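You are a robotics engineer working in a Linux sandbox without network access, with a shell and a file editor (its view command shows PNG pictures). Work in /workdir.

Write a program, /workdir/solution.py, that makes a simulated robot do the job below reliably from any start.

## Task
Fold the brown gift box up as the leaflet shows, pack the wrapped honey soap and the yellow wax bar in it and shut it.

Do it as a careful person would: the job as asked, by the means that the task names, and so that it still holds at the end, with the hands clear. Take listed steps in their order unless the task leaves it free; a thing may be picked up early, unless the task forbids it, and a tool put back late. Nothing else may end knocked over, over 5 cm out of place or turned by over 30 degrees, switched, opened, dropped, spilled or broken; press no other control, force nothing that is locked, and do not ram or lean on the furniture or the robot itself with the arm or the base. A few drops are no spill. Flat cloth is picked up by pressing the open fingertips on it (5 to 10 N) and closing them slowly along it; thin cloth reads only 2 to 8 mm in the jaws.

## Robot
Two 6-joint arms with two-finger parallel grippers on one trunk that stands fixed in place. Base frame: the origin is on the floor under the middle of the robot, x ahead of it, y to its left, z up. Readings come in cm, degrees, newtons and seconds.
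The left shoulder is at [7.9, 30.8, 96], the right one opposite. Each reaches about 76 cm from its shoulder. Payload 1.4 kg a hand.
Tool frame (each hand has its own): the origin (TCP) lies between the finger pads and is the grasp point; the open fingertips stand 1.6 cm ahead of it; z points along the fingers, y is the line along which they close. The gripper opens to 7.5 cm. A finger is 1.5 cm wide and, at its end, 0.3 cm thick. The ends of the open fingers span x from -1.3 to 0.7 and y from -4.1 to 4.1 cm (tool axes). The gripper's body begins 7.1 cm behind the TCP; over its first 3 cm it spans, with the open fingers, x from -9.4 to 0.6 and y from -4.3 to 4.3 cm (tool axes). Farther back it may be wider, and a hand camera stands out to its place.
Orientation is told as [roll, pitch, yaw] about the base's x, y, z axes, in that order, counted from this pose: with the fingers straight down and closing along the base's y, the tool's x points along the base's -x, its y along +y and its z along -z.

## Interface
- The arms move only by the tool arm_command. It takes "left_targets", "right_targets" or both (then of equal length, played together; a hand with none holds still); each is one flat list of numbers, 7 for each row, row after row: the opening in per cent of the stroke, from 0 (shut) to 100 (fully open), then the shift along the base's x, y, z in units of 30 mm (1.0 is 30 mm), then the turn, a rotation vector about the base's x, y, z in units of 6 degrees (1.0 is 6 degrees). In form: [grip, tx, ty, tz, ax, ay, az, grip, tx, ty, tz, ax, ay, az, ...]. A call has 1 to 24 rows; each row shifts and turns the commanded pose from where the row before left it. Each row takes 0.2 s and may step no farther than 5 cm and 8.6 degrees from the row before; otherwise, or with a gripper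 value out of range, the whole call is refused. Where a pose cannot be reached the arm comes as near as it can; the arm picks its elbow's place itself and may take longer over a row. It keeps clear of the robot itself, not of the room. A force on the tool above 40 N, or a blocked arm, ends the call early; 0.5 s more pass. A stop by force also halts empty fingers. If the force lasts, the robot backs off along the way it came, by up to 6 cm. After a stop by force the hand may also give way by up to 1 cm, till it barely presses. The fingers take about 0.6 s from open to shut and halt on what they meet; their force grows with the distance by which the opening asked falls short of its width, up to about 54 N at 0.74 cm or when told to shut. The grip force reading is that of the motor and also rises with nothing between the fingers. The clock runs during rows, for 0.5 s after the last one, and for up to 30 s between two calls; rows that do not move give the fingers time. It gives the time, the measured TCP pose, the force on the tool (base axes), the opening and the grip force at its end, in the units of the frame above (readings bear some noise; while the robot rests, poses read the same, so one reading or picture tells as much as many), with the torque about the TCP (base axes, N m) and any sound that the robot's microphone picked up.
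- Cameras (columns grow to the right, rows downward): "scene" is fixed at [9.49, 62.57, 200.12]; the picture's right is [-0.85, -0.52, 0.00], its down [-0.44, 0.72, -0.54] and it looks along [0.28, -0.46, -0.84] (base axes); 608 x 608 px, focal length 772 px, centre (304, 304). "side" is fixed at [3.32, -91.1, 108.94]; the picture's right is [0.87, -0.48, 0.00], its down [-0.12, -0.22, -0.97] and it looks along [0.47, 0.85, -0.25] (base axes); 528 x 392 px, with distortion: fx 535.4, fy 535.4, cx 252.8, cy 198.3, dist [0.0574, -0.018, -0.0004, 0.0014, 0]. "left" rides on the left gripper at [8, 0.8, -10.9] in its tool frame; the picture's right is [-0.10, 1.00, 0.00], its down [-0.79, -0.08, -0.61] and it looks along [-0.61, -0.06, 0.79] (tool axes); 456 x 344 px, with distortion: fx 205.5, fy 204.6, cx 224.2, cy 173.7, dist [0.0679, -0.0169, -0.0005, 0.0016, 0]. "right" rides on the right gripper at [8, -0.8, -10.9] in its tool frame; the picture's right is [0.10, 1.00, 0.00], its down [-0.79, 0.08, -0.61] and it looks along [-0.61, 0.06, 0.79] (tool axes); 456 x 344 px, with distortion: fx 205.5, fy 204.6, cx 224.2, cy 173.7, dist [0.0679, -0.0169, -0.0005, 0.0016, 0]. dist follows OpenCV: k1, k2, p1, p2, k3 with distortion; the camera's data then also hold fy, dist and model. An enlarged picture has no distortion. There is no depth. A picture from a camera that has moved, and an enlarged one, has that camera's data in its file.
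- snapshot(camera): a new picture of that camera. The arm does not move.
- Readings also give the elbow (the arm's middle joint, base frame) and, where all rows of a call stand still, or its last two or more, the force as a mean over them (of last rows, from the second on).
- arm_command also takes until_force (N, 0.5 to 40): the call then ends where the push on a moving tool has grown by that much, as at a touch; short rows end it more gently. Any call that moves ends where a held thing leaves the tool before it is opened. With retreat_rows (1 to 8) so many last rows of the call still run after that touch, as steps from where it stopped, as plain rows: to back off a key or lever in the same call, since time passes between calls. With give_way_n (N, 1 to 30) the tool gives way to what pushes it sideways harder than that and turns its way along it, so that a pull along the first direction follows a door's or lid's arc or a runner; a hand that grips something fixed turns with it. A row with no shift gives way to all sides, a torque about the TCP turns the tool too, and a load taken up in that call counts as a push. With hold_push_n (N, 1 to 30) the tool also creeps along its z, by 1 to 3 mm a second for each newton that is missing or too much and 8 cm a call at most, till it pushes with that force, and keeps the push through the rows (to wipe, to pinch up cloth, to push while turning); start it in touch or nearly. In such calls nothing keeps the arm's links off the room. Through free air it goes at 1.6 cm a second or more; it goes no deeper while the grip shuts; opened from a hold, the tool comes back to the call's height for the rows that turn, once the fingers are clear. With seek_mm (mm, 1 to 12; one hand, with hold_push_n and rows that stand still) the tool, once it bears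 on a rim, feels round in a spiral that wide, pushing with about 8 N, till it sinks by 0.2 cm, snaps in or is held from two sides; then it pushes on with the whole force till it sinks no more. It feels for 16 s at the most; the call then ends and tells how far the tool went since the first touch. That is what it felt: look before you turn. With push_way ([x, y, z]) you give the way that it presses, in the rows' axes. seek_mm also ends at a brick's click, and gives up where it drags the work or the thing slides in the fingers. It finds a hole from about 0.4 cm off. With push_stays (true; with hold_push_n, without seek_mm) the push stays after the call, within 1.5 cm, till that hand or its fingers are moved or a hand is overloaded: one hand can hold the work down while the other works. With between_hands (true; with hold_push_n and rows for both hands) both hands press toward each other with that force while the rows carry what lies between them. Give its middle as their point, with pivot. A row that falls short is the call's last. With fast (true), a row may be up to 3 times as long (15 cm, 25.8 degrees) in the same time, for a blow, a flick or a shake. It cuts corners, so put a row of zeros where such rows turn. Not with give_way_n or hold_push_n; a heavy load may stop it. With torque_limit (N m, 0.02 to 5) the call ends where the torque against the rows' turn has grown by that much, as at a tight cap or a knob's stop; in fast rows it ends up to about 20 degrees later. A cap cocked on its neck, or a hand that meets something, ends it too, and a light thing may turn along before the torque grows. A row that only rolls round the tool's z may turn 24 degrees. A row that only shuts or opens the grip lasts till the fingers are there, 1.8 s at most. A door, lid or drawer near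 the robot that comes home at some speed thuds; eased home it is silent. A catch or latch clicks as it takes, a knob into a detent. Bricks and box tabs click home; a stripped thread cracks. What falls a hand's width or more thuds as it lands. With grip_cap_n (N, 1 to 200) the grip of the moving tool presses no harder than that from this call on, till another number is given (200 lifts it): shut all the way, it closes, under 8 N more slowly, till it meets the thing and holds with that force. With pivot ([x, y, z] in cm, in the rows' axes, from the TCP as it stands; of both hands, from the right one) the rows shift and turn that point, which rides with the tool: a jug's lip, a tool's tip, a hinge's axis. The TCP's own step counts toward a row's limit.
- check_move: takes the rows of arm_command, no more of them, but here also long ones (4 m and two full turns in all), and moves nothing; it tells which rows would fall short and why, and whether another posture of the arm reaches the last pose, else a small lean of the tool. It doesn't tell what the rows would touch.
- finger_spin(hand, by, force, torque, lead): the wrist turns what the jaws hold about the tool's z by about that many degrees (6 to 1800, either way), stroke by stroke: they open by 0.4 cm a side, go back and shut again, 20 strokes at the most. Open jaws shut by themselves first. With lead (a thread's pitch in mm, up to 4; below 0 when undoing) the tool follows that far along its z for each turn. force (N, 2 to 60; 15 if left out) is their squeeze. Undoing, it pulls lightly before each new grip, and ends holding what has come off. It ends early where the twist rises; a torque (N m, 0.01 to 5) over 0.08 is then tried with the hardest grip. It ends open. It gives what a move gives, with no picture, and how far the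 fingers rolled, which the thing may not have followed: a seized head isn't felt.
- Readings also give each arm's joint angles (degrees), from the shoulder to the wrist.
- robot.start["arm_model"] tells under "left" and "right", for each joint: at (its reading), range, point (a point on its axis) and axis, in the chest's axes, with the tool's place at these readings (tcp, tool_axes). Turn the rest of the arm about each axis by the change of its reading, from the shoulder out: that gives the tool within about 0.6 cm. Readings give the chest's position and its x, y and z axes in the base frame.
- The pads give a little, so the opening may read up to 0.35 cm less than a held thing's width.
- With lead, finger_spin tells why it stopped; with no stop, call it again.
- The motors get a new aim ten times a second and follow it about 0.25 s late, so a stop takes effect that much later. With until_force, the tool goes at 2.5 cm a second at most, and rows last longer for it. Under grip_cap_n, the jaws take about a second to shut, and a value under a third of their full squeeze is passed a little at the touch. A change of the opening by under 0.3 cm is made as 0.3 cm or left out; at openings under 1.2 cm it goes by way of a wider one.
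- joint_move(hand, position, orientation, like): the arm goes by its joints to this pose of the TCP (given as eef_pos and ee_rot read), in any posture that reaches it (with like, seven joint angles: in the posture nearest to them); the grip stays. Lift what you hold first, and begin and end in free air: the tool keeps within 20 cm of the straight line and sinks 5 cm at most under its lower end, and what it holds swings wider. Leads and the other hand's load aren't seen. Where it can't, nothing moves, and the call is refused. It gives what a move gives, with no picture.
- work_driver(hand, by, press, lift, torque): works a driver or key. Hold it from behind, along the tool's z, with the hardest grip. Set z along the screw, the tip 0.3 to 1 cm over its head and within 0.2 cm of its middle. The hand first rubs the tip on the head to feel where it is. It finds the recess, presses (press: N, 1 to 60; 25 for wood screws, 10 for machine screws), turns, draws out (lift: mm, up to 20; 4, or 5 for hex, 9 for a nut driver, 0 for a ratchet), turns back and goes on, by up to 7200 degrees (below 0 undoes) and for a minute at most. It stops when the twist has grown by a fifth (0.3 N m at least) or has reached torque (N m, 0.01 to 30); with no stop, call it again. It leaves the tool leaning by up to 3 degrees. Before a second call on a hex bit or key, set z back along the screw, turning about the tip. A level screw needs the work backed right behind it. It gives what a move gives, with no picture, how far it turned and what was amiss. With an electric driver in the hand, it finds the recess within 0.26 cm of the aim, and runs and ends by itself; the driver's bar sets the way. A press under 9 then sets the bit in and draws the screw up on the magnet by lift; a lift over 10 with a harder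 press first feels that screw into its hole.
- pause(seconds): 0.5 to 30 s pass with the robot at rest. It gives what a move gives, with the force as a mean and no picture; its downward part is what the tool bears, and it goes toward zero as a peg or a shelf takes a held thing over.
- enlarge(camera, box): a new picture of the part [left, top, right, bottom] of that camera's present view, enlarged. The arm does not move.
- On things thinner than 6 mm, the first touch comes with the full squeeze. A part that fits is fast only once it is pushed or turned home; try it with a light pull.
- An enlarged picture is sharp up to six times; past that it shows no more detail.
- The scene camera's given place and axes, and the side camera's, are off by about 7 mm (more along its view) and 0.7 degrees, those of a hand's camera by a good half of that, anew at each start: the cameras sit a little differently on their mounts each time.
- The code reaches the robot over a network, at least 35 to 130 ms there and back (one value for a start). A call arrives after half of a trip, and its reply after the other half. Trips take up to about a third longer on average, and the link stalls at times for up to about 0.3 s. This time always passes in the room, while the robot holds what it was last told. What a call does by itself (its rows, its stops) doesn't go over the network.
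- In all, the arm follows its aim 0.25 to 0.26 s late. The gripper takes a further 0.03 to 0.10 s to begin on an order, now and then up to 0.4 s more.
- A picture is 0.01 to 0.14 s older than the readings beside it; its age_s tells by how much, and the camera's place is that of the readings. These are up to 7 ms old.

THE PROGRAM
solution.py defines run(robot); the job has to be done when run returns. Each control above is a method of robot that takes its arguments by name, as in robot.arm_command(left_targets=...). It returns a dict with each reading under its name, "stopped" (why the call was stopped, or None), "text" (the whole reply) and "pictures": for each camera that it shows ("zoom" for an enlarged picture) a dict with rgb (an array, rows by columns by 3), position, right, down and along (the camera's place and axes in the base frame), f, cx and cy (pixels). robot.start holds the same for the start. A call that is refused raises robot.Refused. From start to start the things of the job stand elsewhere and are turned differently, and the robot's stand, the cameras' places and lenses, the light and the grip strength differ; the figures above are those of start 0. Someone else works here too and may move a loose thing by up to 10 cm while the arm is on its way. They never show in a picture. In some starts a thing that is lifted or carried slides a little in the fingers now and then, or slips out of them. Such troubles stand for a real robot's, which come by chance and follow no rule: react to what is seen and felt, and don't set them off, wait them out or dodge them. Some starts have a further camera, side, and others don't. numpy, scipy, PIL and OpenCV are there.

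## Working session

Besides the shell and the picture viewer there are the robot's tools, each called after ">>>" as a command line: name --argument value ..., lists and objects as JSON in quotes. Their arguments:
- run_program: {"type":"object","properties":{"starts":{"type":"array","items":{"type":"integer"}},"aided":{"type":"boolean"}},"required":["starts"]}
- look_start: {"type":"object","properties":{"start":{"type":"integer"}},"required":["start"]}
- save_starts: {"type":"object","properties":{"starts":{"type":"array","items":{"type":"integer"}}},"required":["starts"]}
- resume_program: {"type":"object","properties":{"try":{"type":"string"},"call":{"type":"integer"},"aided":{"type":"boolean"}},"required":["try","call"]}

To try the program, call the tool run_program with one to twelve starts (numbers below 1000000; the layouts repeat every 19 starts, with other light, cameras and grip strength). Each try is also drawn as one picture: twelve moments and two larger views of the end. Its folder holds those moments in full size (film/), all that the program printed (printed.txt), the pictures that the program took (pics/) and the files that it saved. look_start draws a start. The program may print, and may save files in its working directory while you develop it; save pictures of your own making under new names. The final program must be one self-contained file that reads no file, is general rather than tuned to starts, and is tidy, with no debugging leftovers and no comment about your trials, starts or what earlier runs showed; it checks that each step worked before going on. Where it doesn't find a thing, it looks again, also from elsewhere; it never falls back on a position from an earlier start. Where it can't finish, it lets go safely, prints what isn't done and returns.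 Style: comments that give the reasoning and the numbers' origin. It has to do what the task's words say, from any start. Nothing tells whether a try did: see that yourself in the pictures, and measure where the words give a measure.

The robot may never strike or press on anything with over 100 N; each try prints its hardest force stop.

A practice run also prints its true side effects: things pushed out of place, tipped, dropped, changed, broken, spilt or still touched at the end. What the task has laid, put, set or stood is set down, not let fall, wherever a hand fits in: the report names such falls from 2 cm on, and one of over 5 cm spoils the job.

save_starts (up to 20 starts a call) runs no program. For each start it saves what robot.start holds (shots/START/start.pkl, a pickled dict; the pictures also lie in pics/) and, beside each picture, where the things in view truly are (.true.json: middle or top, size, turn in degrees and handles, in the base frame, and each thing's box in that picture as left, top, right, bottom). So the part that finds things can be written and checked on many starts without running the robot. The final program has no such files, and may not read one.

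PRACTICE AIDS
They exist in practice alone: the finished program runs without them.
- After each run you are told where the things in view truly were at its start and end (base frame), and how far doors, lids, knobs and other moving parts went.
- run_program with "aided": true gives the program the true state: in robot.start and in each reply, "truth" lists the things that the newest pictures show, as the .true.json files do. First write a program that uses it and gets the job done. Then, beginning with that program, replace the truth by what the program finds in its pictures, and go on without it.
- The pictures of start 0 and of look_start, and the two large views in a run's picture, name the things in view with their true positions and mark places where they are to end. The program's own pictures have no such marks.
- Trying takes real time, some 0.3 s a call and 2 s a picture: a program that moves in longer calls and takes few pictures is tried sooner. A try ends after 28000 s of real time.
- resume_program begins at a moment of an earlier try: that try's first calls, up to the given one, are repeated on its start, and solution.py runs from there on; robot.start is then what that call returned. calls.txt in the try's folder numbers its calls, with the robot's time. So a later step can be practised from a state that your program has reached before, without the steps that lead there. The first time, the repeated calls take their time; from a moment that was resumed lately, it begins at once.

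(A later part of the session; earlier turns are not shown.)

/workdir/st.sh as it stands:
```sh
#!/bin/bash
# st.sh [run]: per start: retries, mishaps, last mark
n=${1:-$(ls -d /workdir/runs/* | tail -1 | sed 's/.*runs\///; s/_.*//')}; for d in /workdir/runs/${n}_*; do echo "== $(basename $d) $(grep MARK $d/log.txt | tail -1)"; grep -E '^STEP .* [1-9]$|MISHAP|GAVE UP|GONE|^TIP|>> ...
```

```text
truly, parts that move: brown gift box left lid wing turns from 90 (shut) to 0 (open) degrees: 0 at the start, 0 to 165.3 on the way, 99.1 at the end; brown gift box lid turns from 90 (shut) to 0 (open) degrees: -0 at the start, -4.9 to 91.4 on the way, 91.4 at the end; brown gift box right outer wall turns from 90 (shut) to 0 (open) degrees: -0 at the start, -0 to 90.4 on the way, 89.6 at the end; brown gift box tuck flap turns from 90 (shut) to 0 (open) degrees: -0 at the start, -0 to 115.2 on the way, 88.2 at the end; brown gift box right wall top turns from 90 (shut) to 0 (open) degrees: -0 at the start, -0.1 to 99 on the way, 82.3 at the end; brown gift box left back ear turns from 90 (shut) to 0 (open) degrees: 0 at the start, -23.5 to 139.5 on the way, 89.5 at the end; brown gift box right inner wall turns from 90 (shut) to 0 (open) degrees: 0 at the start, 0 to 109.4 on the way, 97 at the end; brown gift box right back ear turns from 90 (shut) to 0 (open) degrees: 0 at the start, -23.5 to 141.4 on the way, 89.5 at the end
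The box is folded, packed and shut.

start 389: the program ran to its end; ended at 638 s after 611 calls; force stops 0; side effects: none; picture: runs/131_start389/film.png
truly, at the start (base frame, cm): brown gift box middle [36.1, 0.3, 74.1], turned -53.0 degrees; wrapped honey soap middle [36.4, 22.3, 75.0], turned 19.0 degrees; brown gift box inside top [36.4, 0.6, 74.3], turned -53.0 degrees; yellow wax bar middle [28.7, -21.8, 74.8], turned -19.0 degrees; brown gift box front wall middle [29.3, -4.8, 74.1], turned to 0.0 degrees (shut 90.0, open 0.0); brown gift box right front ear middle [36.2, -13.8, 74.1], turned to -0.0 degrees (shut 90.0, open 0.0); brown gift box right outer wall middle [43.6, -9.7, 74.1], turned to -0.0 degrees (shut 90.0, open 0.0); brown gift box right wall top middle [45.7, -12.4, 74.1], turned to 0.0 degrees (shut 90.0, open 0.0); brown gift box left front ear middle [22.5, 4.4, 74.1], turned to -0.0 degrees (shut 90.0, open 0.0); brown gift box right inner wall middle [47.8, -15.2, 74.1], turned to 0.0 degrees (shut 90.0, open 0.0); brown gift box right back ear middle [49.7, -3.7, 74.1], turned to 0.0 degrees (shut 90.0, open 0.0); brown gift box back wall middle [42.9, 5.5, 74.1], turned to -0.0 degrees (shut 90.0, open 0.0); brown gift box left outer wall middle [28.6, 10.3, 74.1], turned to -0.0 degrees (shut 90.0, open 0.0); brown gift box left wall top middle [26.5, 13.1, 74.1], turned to 0.0 degrees (shut 90.0, open 0.0); brown gift box left back ear middle [36.0, 14.5, 74.1], turned to 0.0 degrees (shut 90.0, open 0.0); brown gift box left inner wall middle [24.4, 15.8, 74.1], turned to 0.0 degrees (shut 90.0, open 0.0)
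truly, at the end (base frame, cm): brown gift box middle [36.1, 0.3, 74.1], turned -53.0 degrees; wrapped honey soap middle [40.1, 38.5, 75.0], turned -1.0 degrees; brown gift box inside top [36.4, 0.6, 74.3], turned -53.0 degrees; yellow wax bar middle [39.3, -38.8, 74.8], turned 0.0 degrees; brown gift box left lid wing middle [43.3, 18.9, 74.1], turned to 0.0 degrees (shut 90.0, open 0.0); brown gift box left back ear middle [36.0, 14.5, 74.1], turned to 0.0 degrees (shut 90.0, open 0.0); brown gift box right front ear middle [36.2, -13.8, 74.1], turned to -0.0 degrees (shut 90.0, open 0.0); brown gift box left inner wall middle [24.4, 15.8, 74.1], turned to 0.0 degrees (shut 90.0, open 0.0); brown gift box left wall top middle [26.5, 13.1, 74.1], turned to 0.0 degrees (shut 90.0, open 0.0); brown gift box right inner wall middle [47.8, -15.2, 74.1], turned to 0.0 degrees (shut 90.0, open 0.0); brown gift box right wall top middle [45.7, -12.4, 74.1], turned to 0.0 degrees (shut 90.0, open 0.0); brown gift box left outer wall middle [28.6, 10.3, 74.1], turned to -0.0 degrees (shut 90.0, open 0.0); brown gift box right outer wall middle [43.6, -9.7, 74.1], turned to -0.0 degrees (shut 90.0, open 0.0); brown gift box lid middle [49.6, 10.5, 74.1], turned to -0.0 degrees (shut 90.0, open 0.0); brown gift box tuck flap middle [56.1, 15.3, 74.1], turned to -0.0 degrees (shut 90.0, open 0.0); brown gift box front wall middle [29.3, -4.8, 74.1], turned to 0.0 degrees (shut 90.0, open 0.0)
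truly, parts that move: brown gift box front wall turns from 90 (shut) to 0 (open) degrees: 0 at the start, 0 to 0 on the way, 0 at the end; brown gift box right front ear turns from 90 (shut) to 0 (open) degrees: -0 at the start, -0 to -0 on the way, -0 at the end; brown gift box right outer wall turns from 90 (shut) to 0 (open) degrees: -0 at the start, -0 to -0 on the way, -0 at the end; brown gift box right wall top turns from 90 (shut) to 0 (open) degrees: 0 at the start, 0 to 0 on the way, 0 at the end; brown gift box left front ear turns from 90 (shut) to 0 (open) degrees: -0 at the start, -0 to -0 on the way, -0 at the end; brown gift box right inner wall turns from 90 (shut) to 0 (open) degrees: 0 at the start, 0 to 0 on the way, 0 at the end; brown gift box right back ear turns from 90 (shut) to 0 (open) degrees: 0 at the start, 0 to 0 on the way, 0 at the end; brown gift box back wall turns from 90 (shut) to 0 (open) degrees: -0 at the start, -0 to -0 on the way, -0 at the end
Trying to lay the blank out: the wax bar was not found.
Trying to lay the blank out: the wax bar was not found.
Trying to lay the blank out: the wax bar was not found.
Trying to lay the blank out: the wax bar was not found.
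Trying to lay the blank out: the wax bar was not found.
Trying to lay the blank out: the wax bar was not found.
Trying to lay the blank out: the wax bar was not found.
Not done: could not lay the blank out; the steps after that were left undone.

start 390: the program ran to its end; ended at 1107 s after 643 calls; force stops 0; side effects: none; picture: runs/131_start390/film.png
truly, at the start (base frame, cm): brown gift box middle [39.4, -8.2, 74.1], turned -35.0 degrees; wrapped honey soap middle [35.3, 37.8, 75.0], turned 149.0 degrees; brown gift box inside top [39.6, -7.8, 74.3], turned -35.0 degrees; yellow wax bar middle [39.8, -30.2, 74.8], turned 74.0 degrees; brown gift box front wall middle [34.5, -15.1, 74.1], turned to 0.0 degrees (shut 90.0, open 0.0); brown gift box left front ear middle [25.3, -8.5, 74.1], turned to -0.0 degrees (shut 90.0, open 0.0); brown gift box left inner wall middle [23.5, 3.0, 74.1], turned to 0.0 degrees (shut 90.0, open 0.0); brown gift box left wall top middle [26.3, 1.0, 74.1], turned to 0.0 degrees (shut 90.0, open 0.0); brown gift box left back ear middle [34.9, 5.3, 74.1], turned to 0.0 degrees (shut 90.0, open 0.0); brown gift box left outer wall middle [29.2, -1.0, 74.1], turned to -0.0 degrees (shut 90.0, open 0.0); brown gift box right front ear middle [43.9, -21.6, 74.1], turned to -0.0 degrees (shut 90.0, open 0.0); brown gift box left lid wing middle [40.5, 11.8, 74.1], turned to 0.0 degrees (shut 90.0, open 0.0); brown gift box back wall middle [44.3, -1.1, 74.1], turned to -0.0 degrees (shut 90.0, open 0.0); brown gift box right outer wall middle [49.7, -15.3, 74.1], turned to -0.0 degrees (shut 90.0, open 0.0); brown gift box right wall top middle [52.5, -17.3, 74.1], turned to 0.0 degrees (shut 90.0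, open 0.0); brown gift box right back ear middle [53.6, -7.8, 74.1], turned to 0.0 degrees (shut 90.0, open 0.0)
truly, at the end (base frame, cm): brown gift box middle [38.0, 1.0, 74.1], turned -91.0 degrees; wrapped honey soap middle [38.7, 3.5, 75.3], turned 178.0 degrees; brown gift box inside top [38.4, 1.0, 74.3], turned -91.0 degrees; yellow wax bar middle [38.8, -2.4, 75.1], turned 0.0 degrees; brown gift box left wall top middle [38.2, 10.0, 80.5], turned to 82.3 degrees (shut 90.0, open 0.0); brown gift box left outer wall middle [38.2, 10.3, 77.3], turned to 89.6 degrees (shut 90.0, open 0.0); brown gift box left front ear middle [35.1, 10.0, 77.2], turned to 89.5 degrees (shut 90.0, open 0.0); brown gift box right wall top middle [37.9, -8.0, 80.5], turned to 81.2 degrees (shut 90.0, open 0.0); brown gift box left inner wall middle [38.2, 9.6, 77.4], turned to 97.0 degrees (shut 90.0, open 0.0); brown gift box left back ear middle [41.1, 10.0, 77.1], turned to 89.5 degrees (shut 90.0, open 0.0); brown gift box left lid wing middle [38.3, 8.7, 78.0], turned to 102.9 degrees (shut 90.0, open 0.0); brown gift box right outer wall middle [37.9, -8.4, 77.3], turned to 89.6 degrees (shut 90.0, open 0.0); brown gift box right front ear middle [34.9, -8.0, 77.2], turned to 89.5 degrees (shut 90.0, open 0.0); brown gift box right inner wall middle [37.9, -7.7, 77.5], turned to 98.0 degrees (shut 90.0, open 0.0); brown gift box right back ear middle [40.9, -8.1, 77.1], turned to 89.5 degrees (shut 90.0, open 0.0); brown gift box right lid wing middle [38.0, -6.7, 78.0], turned to 102.6 degrees (shut 90.0, open 0.0)
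truly, parts that move: brown gift box front wall turns from 90 (shut) to 0 (open) degrees: 0 at the start, 0 to 139.9 on the way, 89.3 at the end; brown gift box left front ear turns from 90 (shut) to 0 (open) degrees: -0 at the start, -10.2 to 146.7 on the way, 89.5 at the end; brown gift box left inner wall turns from 90 (shut) to 0 (open) degrees: 0 at the start, 0 to 105.6 on the way, 97 at the end; brown gift box left wall top turns from 90 (shut) to 0 (open) degrees: 0 at the start, 0 to 99.1 on the way, 82.3 at the end; brown gift box left back ear turns from 90 (shut) to 0 (open) degrees: 0 at the start, -21.3 to 138.9 on the way, 89.5 at the end; brown gift box left outer wall turns from 90 (shut) to 0 (open) degrees: -0 at the start, -0 to 90.4 on the way, 89.6 at the end; brown gift box right front ear turns from 90 (shut) to 0 (open) degrees: -0 at the start, -10.2 to 147.5 on the way, 89.5 at the end; brown gift box left lid wing turns from 90 (shut) to 0 (open) degrees: 0 at the start, 0 to 171.9 on the way, 102.9 at the end
The box is folded, packed and shut.

start 391: the program ran to its end; ended at 1331 s after 929 calls; force stops 0; side effects: none; picture: runs/131_start391/film.png
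truly, at the start (base frame, cm): brown gift box middle [48.9, 9.2, 74.1], turned 172.0 degrees; wrapped honey soap middle [34.1, 23.1, 75.0], turned -101.0 degrees; brown gift box inside top [48.8, 8.8, 74.3], turned 172.0 degrees; yellow wax bar middle [34.7, -20.4, 74.8], turned -13.0 degrees; brown gift box right front ear middle [38.7, 19.1, 74.1], turned to -0.0 degrees (shut 90.0, open 0.0); brown gift box right wall top middle [33.0, 11.4, 74.1], turned to 0.0 degrees (shut 90.0, open 0.0); brown gift box right inner wall middle [29.6, 11.8, 74.1], turned to 0.0 degrees (shut 90.0, open 0.0); brown gift box right outer wall middle [36.5, 10.9, 74.1], turned to -0.0 degrees (shut 90.0, open 0.0); brown gift box right lid wing middle [36.2, -6.2, 74.1], turned to 0.0 degrees (shut 90.0, open 0.0); brown gift box front wall middle [50.0, 17.7, 74.1], turned to 0.0 degrees (shut 90.0, open 0.0); brown gift box right back ear middle [36.5, 2.4, 74.1], turned to 0.0 degrees (shut 90.0, open 0.0); brown gift box lid middle [46.6, -7.6, 74.1], turned to -0.0 degrees (shut 90.0, open 0.0); brown gift box back wall middle [47.7, 0.7, 74.1], turned to -0.0 degrees (shut 90.0, open 0.0); brown gift box tuck flap middle [45.5, -15.5, 74.1], turned to -0.0 degrees (shut 90.0, open 0.0); brown gift box left front ear middle [61.3, 16.0, 74.1], turned to -0.0 degrees (shut 90.0, open 0.0); brown gift box left outer wall middle [61.3, 7.6, 74.1], turned to -0.0 degrees (shut 90.0, open 0.0)
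truly, at the end (base frame, cm): brown gift box middle [38.6, -1.3, 74.1], turned -91.0 degrees; wrapped honey soap middle [39.2, 1.6, 75.3], turned 180.0 degrees; brown gift box inside top [39.0, -1.3, 74.3], turned -91.0 degrees; yellow wax bar middle [40.2, -39.6, 74.8], turned 0.0 degrees; brown gift box left lid wing middle [44.4, 9.1, 85.7], turned to 0.1 degrees (shut 90.0, open 0.0); brown gift box right lid wing middle [44.0, -11.9, 85.7], turned to 1.2 degrees (shut 90.0, open 0.0); brown gift box left wall top middle [38.7, 7.7, 80.5], turned to 80.4 degrees (shut 90.0, open 0.0); brown gift box right wall top middle [38.4, -10.3, 80.5], turned to 82.3 degrees (shut 90.0, open 0.0); brown gift box left outer wall middle [38.7, 8.1, 77.3], turned to 89.6 degrees (shut 90.0, open 0.0); brown gift box right outer wall middle [38.4, -10.6, 77.3], turned to 89.6 degrees (shut 90.0, open 0.0); brown gift box left front ear middle [35.7, 7.8, 77.2], turned to 89.5 degrees (shut 90.0, open 0.0); brown gift box right front ear middle [35.4, -10.3, 77.2], turned to 89.5 degrees (shut 90.0, open 0.0); brown gift box left inner wall middle [38.7, 7.3, 77.5], turned to 98.9 degrees (shut 90.0, open 0.0); brown gift box right inner wall middle [38.4, -9.9, 77.4], turned to 97.0 degrees (shut 90.0, open 0.0); brown gift box left back ear middle [41.8, 7.7, 77.2], turned to 89.5 degrees (shut 90.0, open 0.0); brown gift box right back ear middle [41.5, -10.4, 77.2], turned to 89.5 degrees (shut 90.0, open 0.0)
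truly, parts that move: brown gift box right front ear turns from 90 (shut) to 0 (open) degrees: -0 at the start, -6.9 to 150.8 on the way, 89.5 at the end; brown gift box right wall top turns from 90 (shut) to 0 (open) degrees: 0 at the start, -0.1 to 99.1 on the way, 82.3 at the end; brown gift box right inner wall turns from 90 (shut) to 0 (open) degrees: 0 at the start, -0.1 to 111.3 on the way, 97 at the end; brown gift box right outer wall turns from 90 (shut) to 0 (open) degrees: -0 at the start, -0.6 to 90.4 on the way, 89.6 at the end; brown gift box right lid wing turns from 90 (shut) to 0 (open) degrees: 0 at the start, 0 to 4.1 on the way, 1.2 at the end; brown gift box front wall turns from 90 (shut) to 0 (open) degrees: 0 at the start, 0 to 138.3 on the way, 89.4 at the end; brown gift box right back ear turns from 90 (shut) to 0 (open) degrees: 0 at the start, -21.7 to 140.6 on the way, 89.5 at the end; brown gift box lid turns from 90 (shut) to 0 (open) degrees: -0 at the start, -1.4 to 12.4 on the way, -1.3 at the end
Trying to lay the blank out: the wax bar was not found.
Trying to pack the soap and the wax bar: the wax bar was not found.
Trying to pack the soap and the wax bar: the wax bar was not found.
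Trying to pack the soap and the wax bar: the wax bar was not found.
Trying to pack the soap and the wax bar: the wax bar was not found.
Trying to pack the soap and the wax bar: the wax bar was not found.
Trying to pack the soap and the wax bar: the wax bar was not found.
Trying to pack the soap and the wax bar: the wax bar was not found.
Not done: could not pack the soap and the wax bar; the steps after that were left undone.

start 392: the program ran to its end; ended at 1089 s after 660 calls; force stops 0; side effects: none; picture: runs/131_start392/film.png
truly, at the start (base frame, cm): brown gift box middle [36.1, 12.3, 74.1], turned 79.0 degrees; wrapped honey soap middle [51.8, 46.3, 75.0], turned 100.0 degrees; brown gift box inside top [35.7, 12.4, 74.3], turned 79.0 degrees; yellow wax bar middle [45.2, -20.5, 74.8], turned 93.0 degrees; brown gift box left inner wall middle [32.3, -6.7, 74.1], turned to 0.0 degrees (shut 90.0, open 0.0); brown gift box left wall top middle [33.0, -3.3, 74.1], turned to 0.0 degrees (shut 90.0, open 0.0); brown gift box left back ear middle [25.6, 2.8, 74.1], turned to 0.0 degrees (shut 90.0, open 0.0); brown gift box left outer wall middle [33.7, 0.1, 74.1], turned to -0.0 degrees (shut 90.0, open 0.0); brown gift box left lid wing middle [17.4, 5.3, 74.1], turned to 0.0 degrees (shut 90.0, open 0.0); brown gift box left front ear middle [42.1, -0.5, 74.1], turned to -0.0 degrees (shut 90.0, open 0.0); brown gift box back wall middle [27.7, 14.0, 74.1], turned to -0.0 degrees (shut 90.0, open 0.0); brown gift box lid middle [19.5, 15.6, 74.1], turned to -0.0 degrees (shut 90.0, open 0.0); brown gift box front wall middle [44.5, 10.7, 74.1], turned to 0.0 degrees (shut 90.0, open 0.0); brown gift box tuck flap middle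 [11.6, 17.2, 74.1], turned to -0.0 degrees (shut 90.0, open 0.0); brown gift box right inner wall middle [39.9, 31.4, 74.1], turned to 0.0 degrees (shut 90.0, open 0.0); brown gift box right back ear middle [30.1, 25.1, 74.1], turned to 0.0 degrees (shut 90.0, open 0.0)
truly, at the end (base frame, cm): brown gift box middle [37.1, 0.5, 74.1], turned -90.0 degrees; wrapped honey soap middle [37.9, 3.3, 75.3], turned -180.0 degrees; brown gift box inside top [37.5, 0.5, 74.3], turned -90.0 degrees; yellow wax bar middle [38.0, -2.9, 75.1], turned 177.0 degrees; brown gift box left wall top middle [37.1, 9.5, 80.5], turned to 80.7 degrees (shut 90.0, open 0.0); brown gift box right wall top middle [37.1, -8.5, 80.5], turned to 83.2 degrees (shut 90.0, open 0.0); brown gift box left outer wall middle [37.1, 9.9, 77.3], turned to 89.6 degrees (shut 90.0, open 0.0); brown gift box left front ear middle [34.1, 9.5, 77.2], turned to 89.5 degrees (shut 90.0, open 0.0); brown gift box right outer wall middle [37.1, -8.8, 77.3], turned to 89.6 degrees (shut 90.0, open 0.0); brown gift box right front ear middle [34.1, -8.5, 77.2], turned to 89.5 degrees (shut 90.0, open 0.0); brown gift box left inner wall middle [37.1, 9.2, 77.5], turned to 98.5 degrees (shut 90.0, open 0.0); brown gift box left back ear middle [40.1, 9.5, 77.1], turned to 89.5 degrees (shut 90.0, open 0.0); brown gift box right inner wall middle [37.1, -8.1, 77.4], turned to 96.1 degrees (shut 90.0, open 0.0); brown gift box left lid wing middle [37.2, 8.2, 77.9], turned to 101.7 degrees (shut 90.0, open 0.0); brown gift box right back ear middle [40.1, -8.5, 77.1], turned to 89.5 degrees (shut 90.0, open 0.0); brown gift box right lid wing middle [37.3, -7.2, 78.0], turned to 102.0 degrees (shut 90.0, open 0.0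)
truly, parts that move: brown gift box left inner wall turns from 90 (shut) to 0 (open) degrees: 0 at the start, 0 to 109.6 on the way, 98.5 at the end; brown gift box left wall top turns from 90 (shut) to 0 (open) degrees: 0 at the start, 0 to 99.3 on the way, 80.7 at the end; brown gift box left back ear turns from 90 (shut) to 0 (open) degrees: 0 at the start, -22.9 to 142.8 on the way, 89.5 at the end; brown gift box left outer wall turns from 90 (shut) to 0 (open) degrees: -0 at the start, -0 to 90.4 on the way, 89.6 at the end; brown gift box left lid wing turns from 90 (shut) to 0 (open) degrees: 0 at the start, 0 to 170 on the way, 101.7 at the end; brown gift box left front ear turns from 90 (shut) to 0 (open) degrees: -0 at the start, -9.3 to 146.3 on the way, 89.5 at the end; brown gift box back wall turns from 90 (shut) to 0 (open) degrees: -0 at the start, -0.1 to 144.7 on the way, 91.1 at the end; brown gift box lid turns from 90 (shut) to 0 (open) degrees: -0 at the start, -5 to 91.4 on the way, 91.4 at the end
The box is folded, packed and shut.

start 393: the program ran to its end; ended at 1077 s after 646 calls; force stops 0; side effects: none; picture: runs/131_start393/film.png
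truly, at the start (base frame, cm): brown gift box middle [44.0, 3.5, 74.1], turned -138.0 degrees; wrapped honey soap middle [61.5, 36.3, 75.0], turned -55.0 degrees; brown gift box inside top [44.2, 3.2, 74.3], turned -138.0 degrees; yellow wax bar middle [34.6, -28.5, 74.8], turned 78.0 degrees; brown gift box right inner wall middle [29.6, -9.5, 74.1], turned to 0.0 degrees (shut 90.0, open 0.0); brown gift box right wall top middle [32.1, -7.2, 74.1], turned to 0.0 degrees (shut 90.0, open 0.0); brown gift box right outer wall middle [34.7, -4.9, 74.1], turned to -0.0 degrees (shut 90.0, open 0.0); brown gift box right back ear middle [41.2, -10.3, 74.1], turned to 0.0 degrees (shut 90.0, open 0.0); brown gift box right front ear middle [29.9, 2.1, 74.1], turned to -0.0 degrees (shut 90.0, open 0.0); brown gift box right lid wing middle [47.6, -16.1, 74.1], turned to 0.0 degrees (shut 90.0, open 0.0); brown gift box back wall middle [49.7, -2.8, 74.1], turned to -0.0 degrees (shut 90.0, open 0.0); brown gift box front wall middle [38.2, 9.8, 74.1], turned to 0.0 degrees (shut 90.0, open 0.0); brown gift box lid middle [55.4, -9.0, 74.1], turned to -0.0 degrees (shut 90.0, open 0.0); brown gift box tuck flap middle [60.8, -14.9, 74.1], turned to -0.0 degrees (shut 90.0, open 0.0); brown gift box left back ear middle [58.0, 5.0, 74.1], turned to 0.0 degrees (shut 90.0, open 0.0); brown gift box left outer wall middle [53.2, 12.0, 74.1], turned to -0.0 degrees (shut 90.0, open 0.0)
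truly, at the end (base frame, cm): brown gift box middle [38.3, 0.5, 74.1], turned -88.0 degrees; wrapped honey soap middle [39.0, 3.2, 75.3], turned 1.0 degrees; brown gift box inside top [38.7, 0.5, 74.3], turned -88.0 degrees; yellow wax bar middle [39.1, -3.2, 75.1], turned 2.0 degrees; brown gift box left wall top middle [38.1, 9.5, 80.5], turned to 82.6 degrees (shut 90.0, open 0.0); brown gift box right wall top middle [38.6, -8.6, 80.5], turned to 80.7 degrees (shut 90.0, open 0.0); brown gift box left outer wall middle [38.1, 9.8, 77.3], turned to 89.6 degrees (shut 90.0, open 0.0); brown gift box left front ear middle [35.0, 9.4, 77.2], turned to 89.5 degrees (shut 90.0, open 0.0); brown gift box left inner wall middle [38.1, 9.1, 77.4], turned to 96.7 degrees (shut 90.0, open 0.0); brown gift box right outer wall middle [38.6, -8.9, 77.3], turned to 89.6 degrees (shut 90.0, open 0.0); brown gift box left back ear middle [41.0, 9.5, 77.1], turned to 89.5 degrees (shut 90.0, open 0.0); brown gift box right front ear middle [35.5, -8.6, 77.2], turned to 89.5 degrees (shut 90.0, open 0.0); brown gift box left lid wing middle [38.2, 8.2, 77.9], turned to 101.8 degrees (shut 90.0, open 0.0); brown gift box right inner wall middle [38.5, -8.2, 77.5], turned to 98.6 degrees (shut 90.0, open 0.0); brown gift box right back ear middle [41.5, -8.5, 77.1], turned to 89.5 degrees (shut 90.0, open 0.0); brown gift box right lid wing middle [38.6, -7.2, 78.0], turned to 103.1 degrees (shut 90.0, open 0.0)
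truly, parts that move: brown gift box right inner wall turns from 90 (shut) to 0 (open) degrees: 0 at the start, 0 to 110.1 on the way, 98.6 at the end; brown gift box right wall top turns from 90 (shut) to 0 (open) degrees: 0 at the start, -0.1 to 99 on the way, 80.7 at the end; brown gift box right outer wall turns from 90 (shut) to 0 (open) degrees: -0 at the start, -0 to 90.4 on the way, 89.6 at the end; brown gift box right back ear turns from 90 (shut) to 0 (open) degrees: 0 at the start, -20 to 144.2 on the way, 89.5 at the end; brown gift box right front ear turns from 90 (shut) to 0 (open) degrees: -0 at the start, -6.3 to 147.2 on the way, 89.5 at the end; brown gift box right lid wing turns from 90 (shut) to 0 (open) degrees: 0 at the start, 0 to 172 on the way, 103.1 at the end; brown gift box back wall turns from 90 (shut) to 0 (open) degrees: -0 at the start, -0.1 to 143.6 on the way, 91.1 at the end; brown gift box front wall turns from 90 (shut) to 0 (open) degrees: 0 at the start, 0 to 137.9 on the way, 89.3 at the end
The box is folded, packed and shut.

start 394: the program ran to its end; ended at 1099 s after 679 calls; force stops 0; side effects: none; picture: runs/131_start394/film.png
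truly, at the start (base frame, cm): brown gift box middle [45.1, 11.7, 74.1], turned 143.0 degrees; wrapped honey soap middle [39.2, 34.0, 75.0], turned -14.0 degrees; brown gift box inside top [44.9, 11.4, 74.3], turned 143.0 degrees; yellow wax bar middle [34.3, -22.4, 74.8], turned 87.0 degrees; brown gift box right front ear middle [41.2, 25.3, 74.1], turned to -0.0 degrees (shut 90.0, open 0.0); brown gift box tuck flap middle [30.0, -8.2, 74.1], turned to -0.0 degrees (shut 90.0, open 0.0); brown gift box right wall top middle [32.4, 21.4, 74.1], turned to 0.0 degrees (shut 90.0, open 0.0); brown gift box right outer wall middle [35.2, 19.3, 74.1], turned to -0.0 degrees (shut 90.0, open 0.0); brown gift box lid middle [34.9, -1.8, 74.1], turned to -0.0 degrees (shut 90.0, open 0.0); brown gift box right inner wall middle [29.7, 23.5, 74.1], turned to 0.0 degrees (shut 90.0, open 0.0); brown gift box right lid wing middle [26.5, 4.6, 74.1], turned to 0.0 degrees (shut 90.0, open 0.0); brown gift box front wall middle [50.3, 18.5, 74.1], turned to 0.0 degrees (shut 90.0, open 0.0); brown gift box back wall middle [39.9, 4.9, 74.1], turned to -0.0 degrees (shut 90.0, open 0.0); brown gift box right back ear middle [31.0, 11.9, 74.1], turned to 0.0 degrees (shut 90.0, open 0.0); brown gift box left lid wing middle [43.2, -8.2, 74.1], turned to 0.0 degrees (shut 90.0, open 0.0); brown gift box left back ear middle [49.1, -1.9, 74.1], turned to 0.0 degrees (shut 90.0, open 0.0)
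truly, at the end (base frame, cm): brown gift box middle [36.9, 0.5, 74.1], turned -89.0 degrees; wrapped honey soap middle [37.4, 3.2, 75.3], turned -1.0 degrees; brown gift box inside top [37.3, 0.5, 74.3], turned -89.0 degrees; yellow wax bar middle [37.6, -3.0, 75.1], turned 2.0 degrees; brown gift box left wall top middle [36.8, 9.5, 80.5], turned to 83.1 degrees (shut 90.0, open 0.0); brown gift box right wall top middle [37.0, -8.5, 80.5], turned to 81.2 degrees (shut 90.0, open 0.0); brown gift box left outer wall middle [36.8, 9.8, 77.3], turned to 89.6 degrees (shut 90.0, open 0.0); brown gift box right outer wall middle [37.0, -8.9, 77.3], turned to 89.6 degrees (shut 90.0, open 0.0); brown gift box left front ear middle [33.8, 9.5, 77.2], turned to 89.5 degrees (shut 90.0, open 0.0); brown gift box left inner wall middle [36.8, 9.1, 77.4], turned to 96.2 degrees (shut 90.0, open 0.0); brown gift box right front ear middle [33.9, -8.6, 77.2], turned to 89.5 degrees (shut 90.0, open 0.0); brown gift box left back ear middle [39.8, 9.5, 77.1], turned to 89.5 degrees (shut 90.0, open 0.0); brown gift box right inner wall middle [37.0, -8.2, 77.5], turned to 98.1 degrees (shut 90.0, open 0.0); brown gift box right back ear middle [39.9, -8.5, 77.1], turned to 89.5 degrees (shut 90.0, open 0.0); brown gift box left lid wing middle [37.0, 8.2, 78.0], turned to 102.3 degrees (shut 90.0, open 0.0); brown gift box right lid wing middle [37.1, -7.2, 78.0], turned to 103.0 degrees (shut 90.0, open 0.0)
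truly, parts that move: brown gift box right front ear turns from 90 (shut) to 0 (open) degrees: -0 at the start, -11.1 to 144.8 on the way, 89.5 at the end; brown gift box tuck flap turns from 90 (shut) to 0 (open) degrees: -0 at the start, -0.2 to 115.2 on the way, 88.2 at the end; brown gift box right wall top turns from 90 (shut) to 0 (open) degrees: 0 at the start, -0.1 to 98.9 on the way, 81.2 at the end; brown gift box right outer wall turns from 90 (shut) to 0 (open) degrees: -0 at the start, -0 to 90.4 on the way, 89.6 at the end; brown gift box lid turns from 90 (shut) to 0 (open) degrees: -0 at the start, -4.9 to 91.4 on the way, 91.4 at the end; brown gift box right inner wall turns from 90 (shut) to 0 (open) degrees: 0 at the start, 0 to 109.9 on the way, 98.1 at the end; brown gift box right lid wing turns from 90 (shut) to 0 (open) degrees: 0 at the start, 0 to 171.9 on the way, 103 at the end; brown gift box front wall turns from 90 (shut) to 0 (open) degrees: 0 at the start, 0 to 140.3 on the way, 89.3 at the end
The box is folded, packed and shut.

start 395: the program ran to its end; ended at 1114 s after 646 calls; force stops 0; side effects: none; picture: runs/131_start395/film.png
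truly, at the start (base frame, cm): brown gift box middle [33.4, -0.6, 74.1], turned -14.0 degrees; wrapped honey soap middle [45.7, 46.3, 75.0], turned 114.0 degrees; brown gift box inside top [33.5, -0.2, 74.3], turned -14.0 degrees; yellow wax bar middle [31.9, -22.1, 74.8], turned -24.0 degrees; brown gift box tuck flap middle [39.2, 23.7, 74.1], turned to -0.0 degrees (shut 90.0, open 0.0); brown gift box lid middle [37.3, 15.9, 74.1], turned to -0.0 degrees (shut 90.0, open 0.0); brown gift box left lid wing middle [27.1, 18.3, 74.1], turned to 0.0 degrees (shut 90.0, open 0.0); brown gift box right lid wing middle [47.6, 13.4, 74.1], turned to 0.0 degrees (shut 90.0, open 0.0); brown gift box back wall middle [35.4, 7.7, 74.1], turned to -0.0 degrees (shut 90.0, open 0.0); brown gift box front wall middle [31.4, -8.9, 74.1], turned to 0.0 degrees (shut 90.0, open 0.0); brown gift box left front ear middle [20.3, -6.1, 74.1], turned to -0.0 degrees (shut 90.0, open 0.0); brown gift box left back ear middle [24.3, 10.2, 74.1], turned to 0.0 degrees (shut 90.0, open 0.0); brown gift box left outer wall middle [21.2, 2.3, 74.1], turned to -0.0 degrees (shut 90.0, open 0.0); brown gift box left wall top middle [17.8, 3.1, 74.1], turned to -0.0 degrees (shut 90.0, open 0.0); brown gift box right back ear middle [46.4, 4.9, 74.1], turned to 0.0 degrees (shut 90.0, open 0.0); brown gift box left inner wall middle [14.5, 3.9, 74.1], turned to -0.0 degrees (shut 90.0, open 0.0)
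truly, at the end (base frame, cm): brown gift box middle [38.2, 0.8, 74.1], turned -89.0 degrees; wrapped honey soap middle [38.5, 3.5, 75.3], turned 180.0 degrees; brown gift box inside top [38.6, 0.8, 74.3], turned -89.0 degrees; yellow wax bar middle [39.1, -2.7, 75.1], turned 1.0 degrees; brown gift box left wall top middle [38.1, 9.8, 80.5], turned to 82.0 degrees (shut 90.0, open 0.0); brown gift box right wall top middle [38.3, -8.2, 80.5], turned to 81.5 degrees (shut 90.0, open 0.0); brown gift box left outer wall middle [38.1, 10.1, 77.3], turned to 89.6 degrees (shut 90.0, open 0.0); brown gift box left front ear middle [35.0, 9.8, 77.2], turned to 89.5 degrees (shut 90.0, open 0.0); brown gift box right outer wall middle [38.3, -8.6, 77.3], turned to 89.6 degrees (shut 90.0, open 0.0); brown gift box right front ear middle [35.2, -8.3, 77.2], turned to 89.5 degrees (shut 90.0, open 0.0); brown gift box left inner wall middle [38.1, 9.4, 77.4], turned to 97.3 degrees (shut 90.0, open 0.0); brown gift box right inner wall middle [38.3, -7.8, 77.5], turned to 97.7 degrees (shut 90.0, open 0.0); brown gift box left back ear middle [41.0, 9.8, 77.1], turned to 89.5 degrees (shut 90.0, open 0.0); brown gift box left lid wing middle [38.2, 8.5, 78.0], turned to 102.3 degrees (shut 90.0, open 0.0); brown gift box right back ear middle [41.2, -8.2, 77.1], turned to 89.5 degrees (shut 90.0, open 0.0); brown gift box right lid wing middle [38.4, -6.9, 77.9], turned to 101.8 degrees (shut 90.0, open 0.0)
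truly, parts that move: brown gift box tuck flap turns from 90 (shut) to 0 (open) degrees: -0 at the start, -0 to 115.2 on the way, 88.2 at the end; brown gift box lid turns from 90 (shut) to 0 (open) degrees: -0 at the start, -4.9 to 91.4 on the way, 91.4 at the end; brown gift box left lid wing turns from 90 (shut) to 0 (open) degrees: 0 at the start, 0 to 170.7 on the way, 102.3 at the end; brown gift box right lid wing turns from 90 (shut) to 0 (open) degrees: 0 at the start, 0 to 170.1 on the way, 101.8 at the end; brown gift box back wall turns from 90 (shut) to 0 (open) degrees: -0 at the start, -0 to 144.4 on the way, 91.2 at the end; brown gift box front wall turns from 90 (shut) to 0 (open) degrees: 0 at the start, 0 to 139.4 on the way, 89.2 at the end; brown gift box left front ear turns from 90 (shut) to 0 (open) degrees: -0 at the start, -9.3 to 148.4 on the way, 89.5 at the end; brown gift box left back ear turns from 90 (shut) to 0 (open) degrees: 0 at the start, -22.1 to 139 on the way, 89.5 at the end
The box is folded, packed and shut.
```

```bash
cd /workdir && ./st.sh
```

```text
== 131_start386 MARK shut call 702 t 1146.80 cpu 46 MB 280
GONE soap 2.50
  >> 671 stopped in row 4 (left hand): the held thing left the tool; the commanded pose is now the measured one
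PEEK end 702 37.9 0.2 -89.0 0.0 Rwi=100 Lwi=102
== 131_start387 MARK shut call 675 t 1105.00 cpu 45 MB 276
PEEK end 675 36.1 0.1 -91.0 0.0 Rwi=100 Lwi=100
== 131_start388 MARK shut call 632 t 1046.50 cpu 50 MB 283
  >> 601 stopped in row 3 (left hand): the held thing left the tool; the commanded pose is now the measured one
PEEK end 632 37.9 0.0 -91.0 0.0 Rwi=102 Lwi=99
== 131_start389 
MISHAP 120 the wax bar was not found
STEP lay the blank out 1
MISHAP 200 the wax bar was not found
STEP lay the blank out 2
MISHAP 280 the wax bar was not found
STEP lay the blank out 3
MISHAP 360 the wax bar was not found
STEP lay the blank out 4
MISHAP 440 the wax bar was not found
STEP lay the blank out 5
MISHAP 520 the wax bar was not found
STEP lay the blank out 6
MISHAP 600 the wax bar was not found
GAVE UP lay the blank out
== 131_start390 MARK shut call 643 t 1106.30 cpu 42 MB 275
PEEK end 643 38.0 1.0 -91.0 0.0 Rwi=103 Lwi=103
== 131_start391 MARK tray call 540 t 894.50 cpu 39 MB 281
MISHAP 120 the wax bar was not found
STEP lay the blank out 1
GONE soap 2.50
GONE wax bar 2.50
MISHAP 634 the wax bar was not found
MISHAP 682 the wax bar was not found
MISHAP 730 the wax bar was not found
MISHAP 778 the wax bar was not found
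MISHAP 826 the wax bar was not found
MISHAP 874 the wax bar was not found
MISHAP 922 the wax bar was not found
GAVE UP pack the soap and the wax bar
== 131_start392 MARK shut call 660 t 1088.50 cpu 47 MB 280
  >> 629 stopped in row 4 (left hand): the held thing left the tool; the commanded pose is now the measured one
PEEK end 660 37.1 0.5 -90.0 0.0 Rwi=102 Lwi=102
== 131_start393 MARK shut call 646 t 1077.20 cpu 46 MB 280
PEEK end 646 38.3 0.5 -88.0 0.0 Rin=99 Rwi=103 Lwi=102
== 131_start394 MARK shut call 679 t 1098.80 cpu 42 MB 280
  >> 625 the right forearm leant on something, up to 4 N
PEEK end 679 36.9 0.5 -89.0 0.0 Rwi=103 Lwi=102
== 131_start395 MARK shut call 646 t 1113.70 cpu 43 MB 279
  >> 615 stopped in row 4 (left hand): the held thing left the tool; the commanded pose is now the measured one
PEEK end 646 38.2 0.8 -89.0 0.0 Rwi=102 Lwi=102
```

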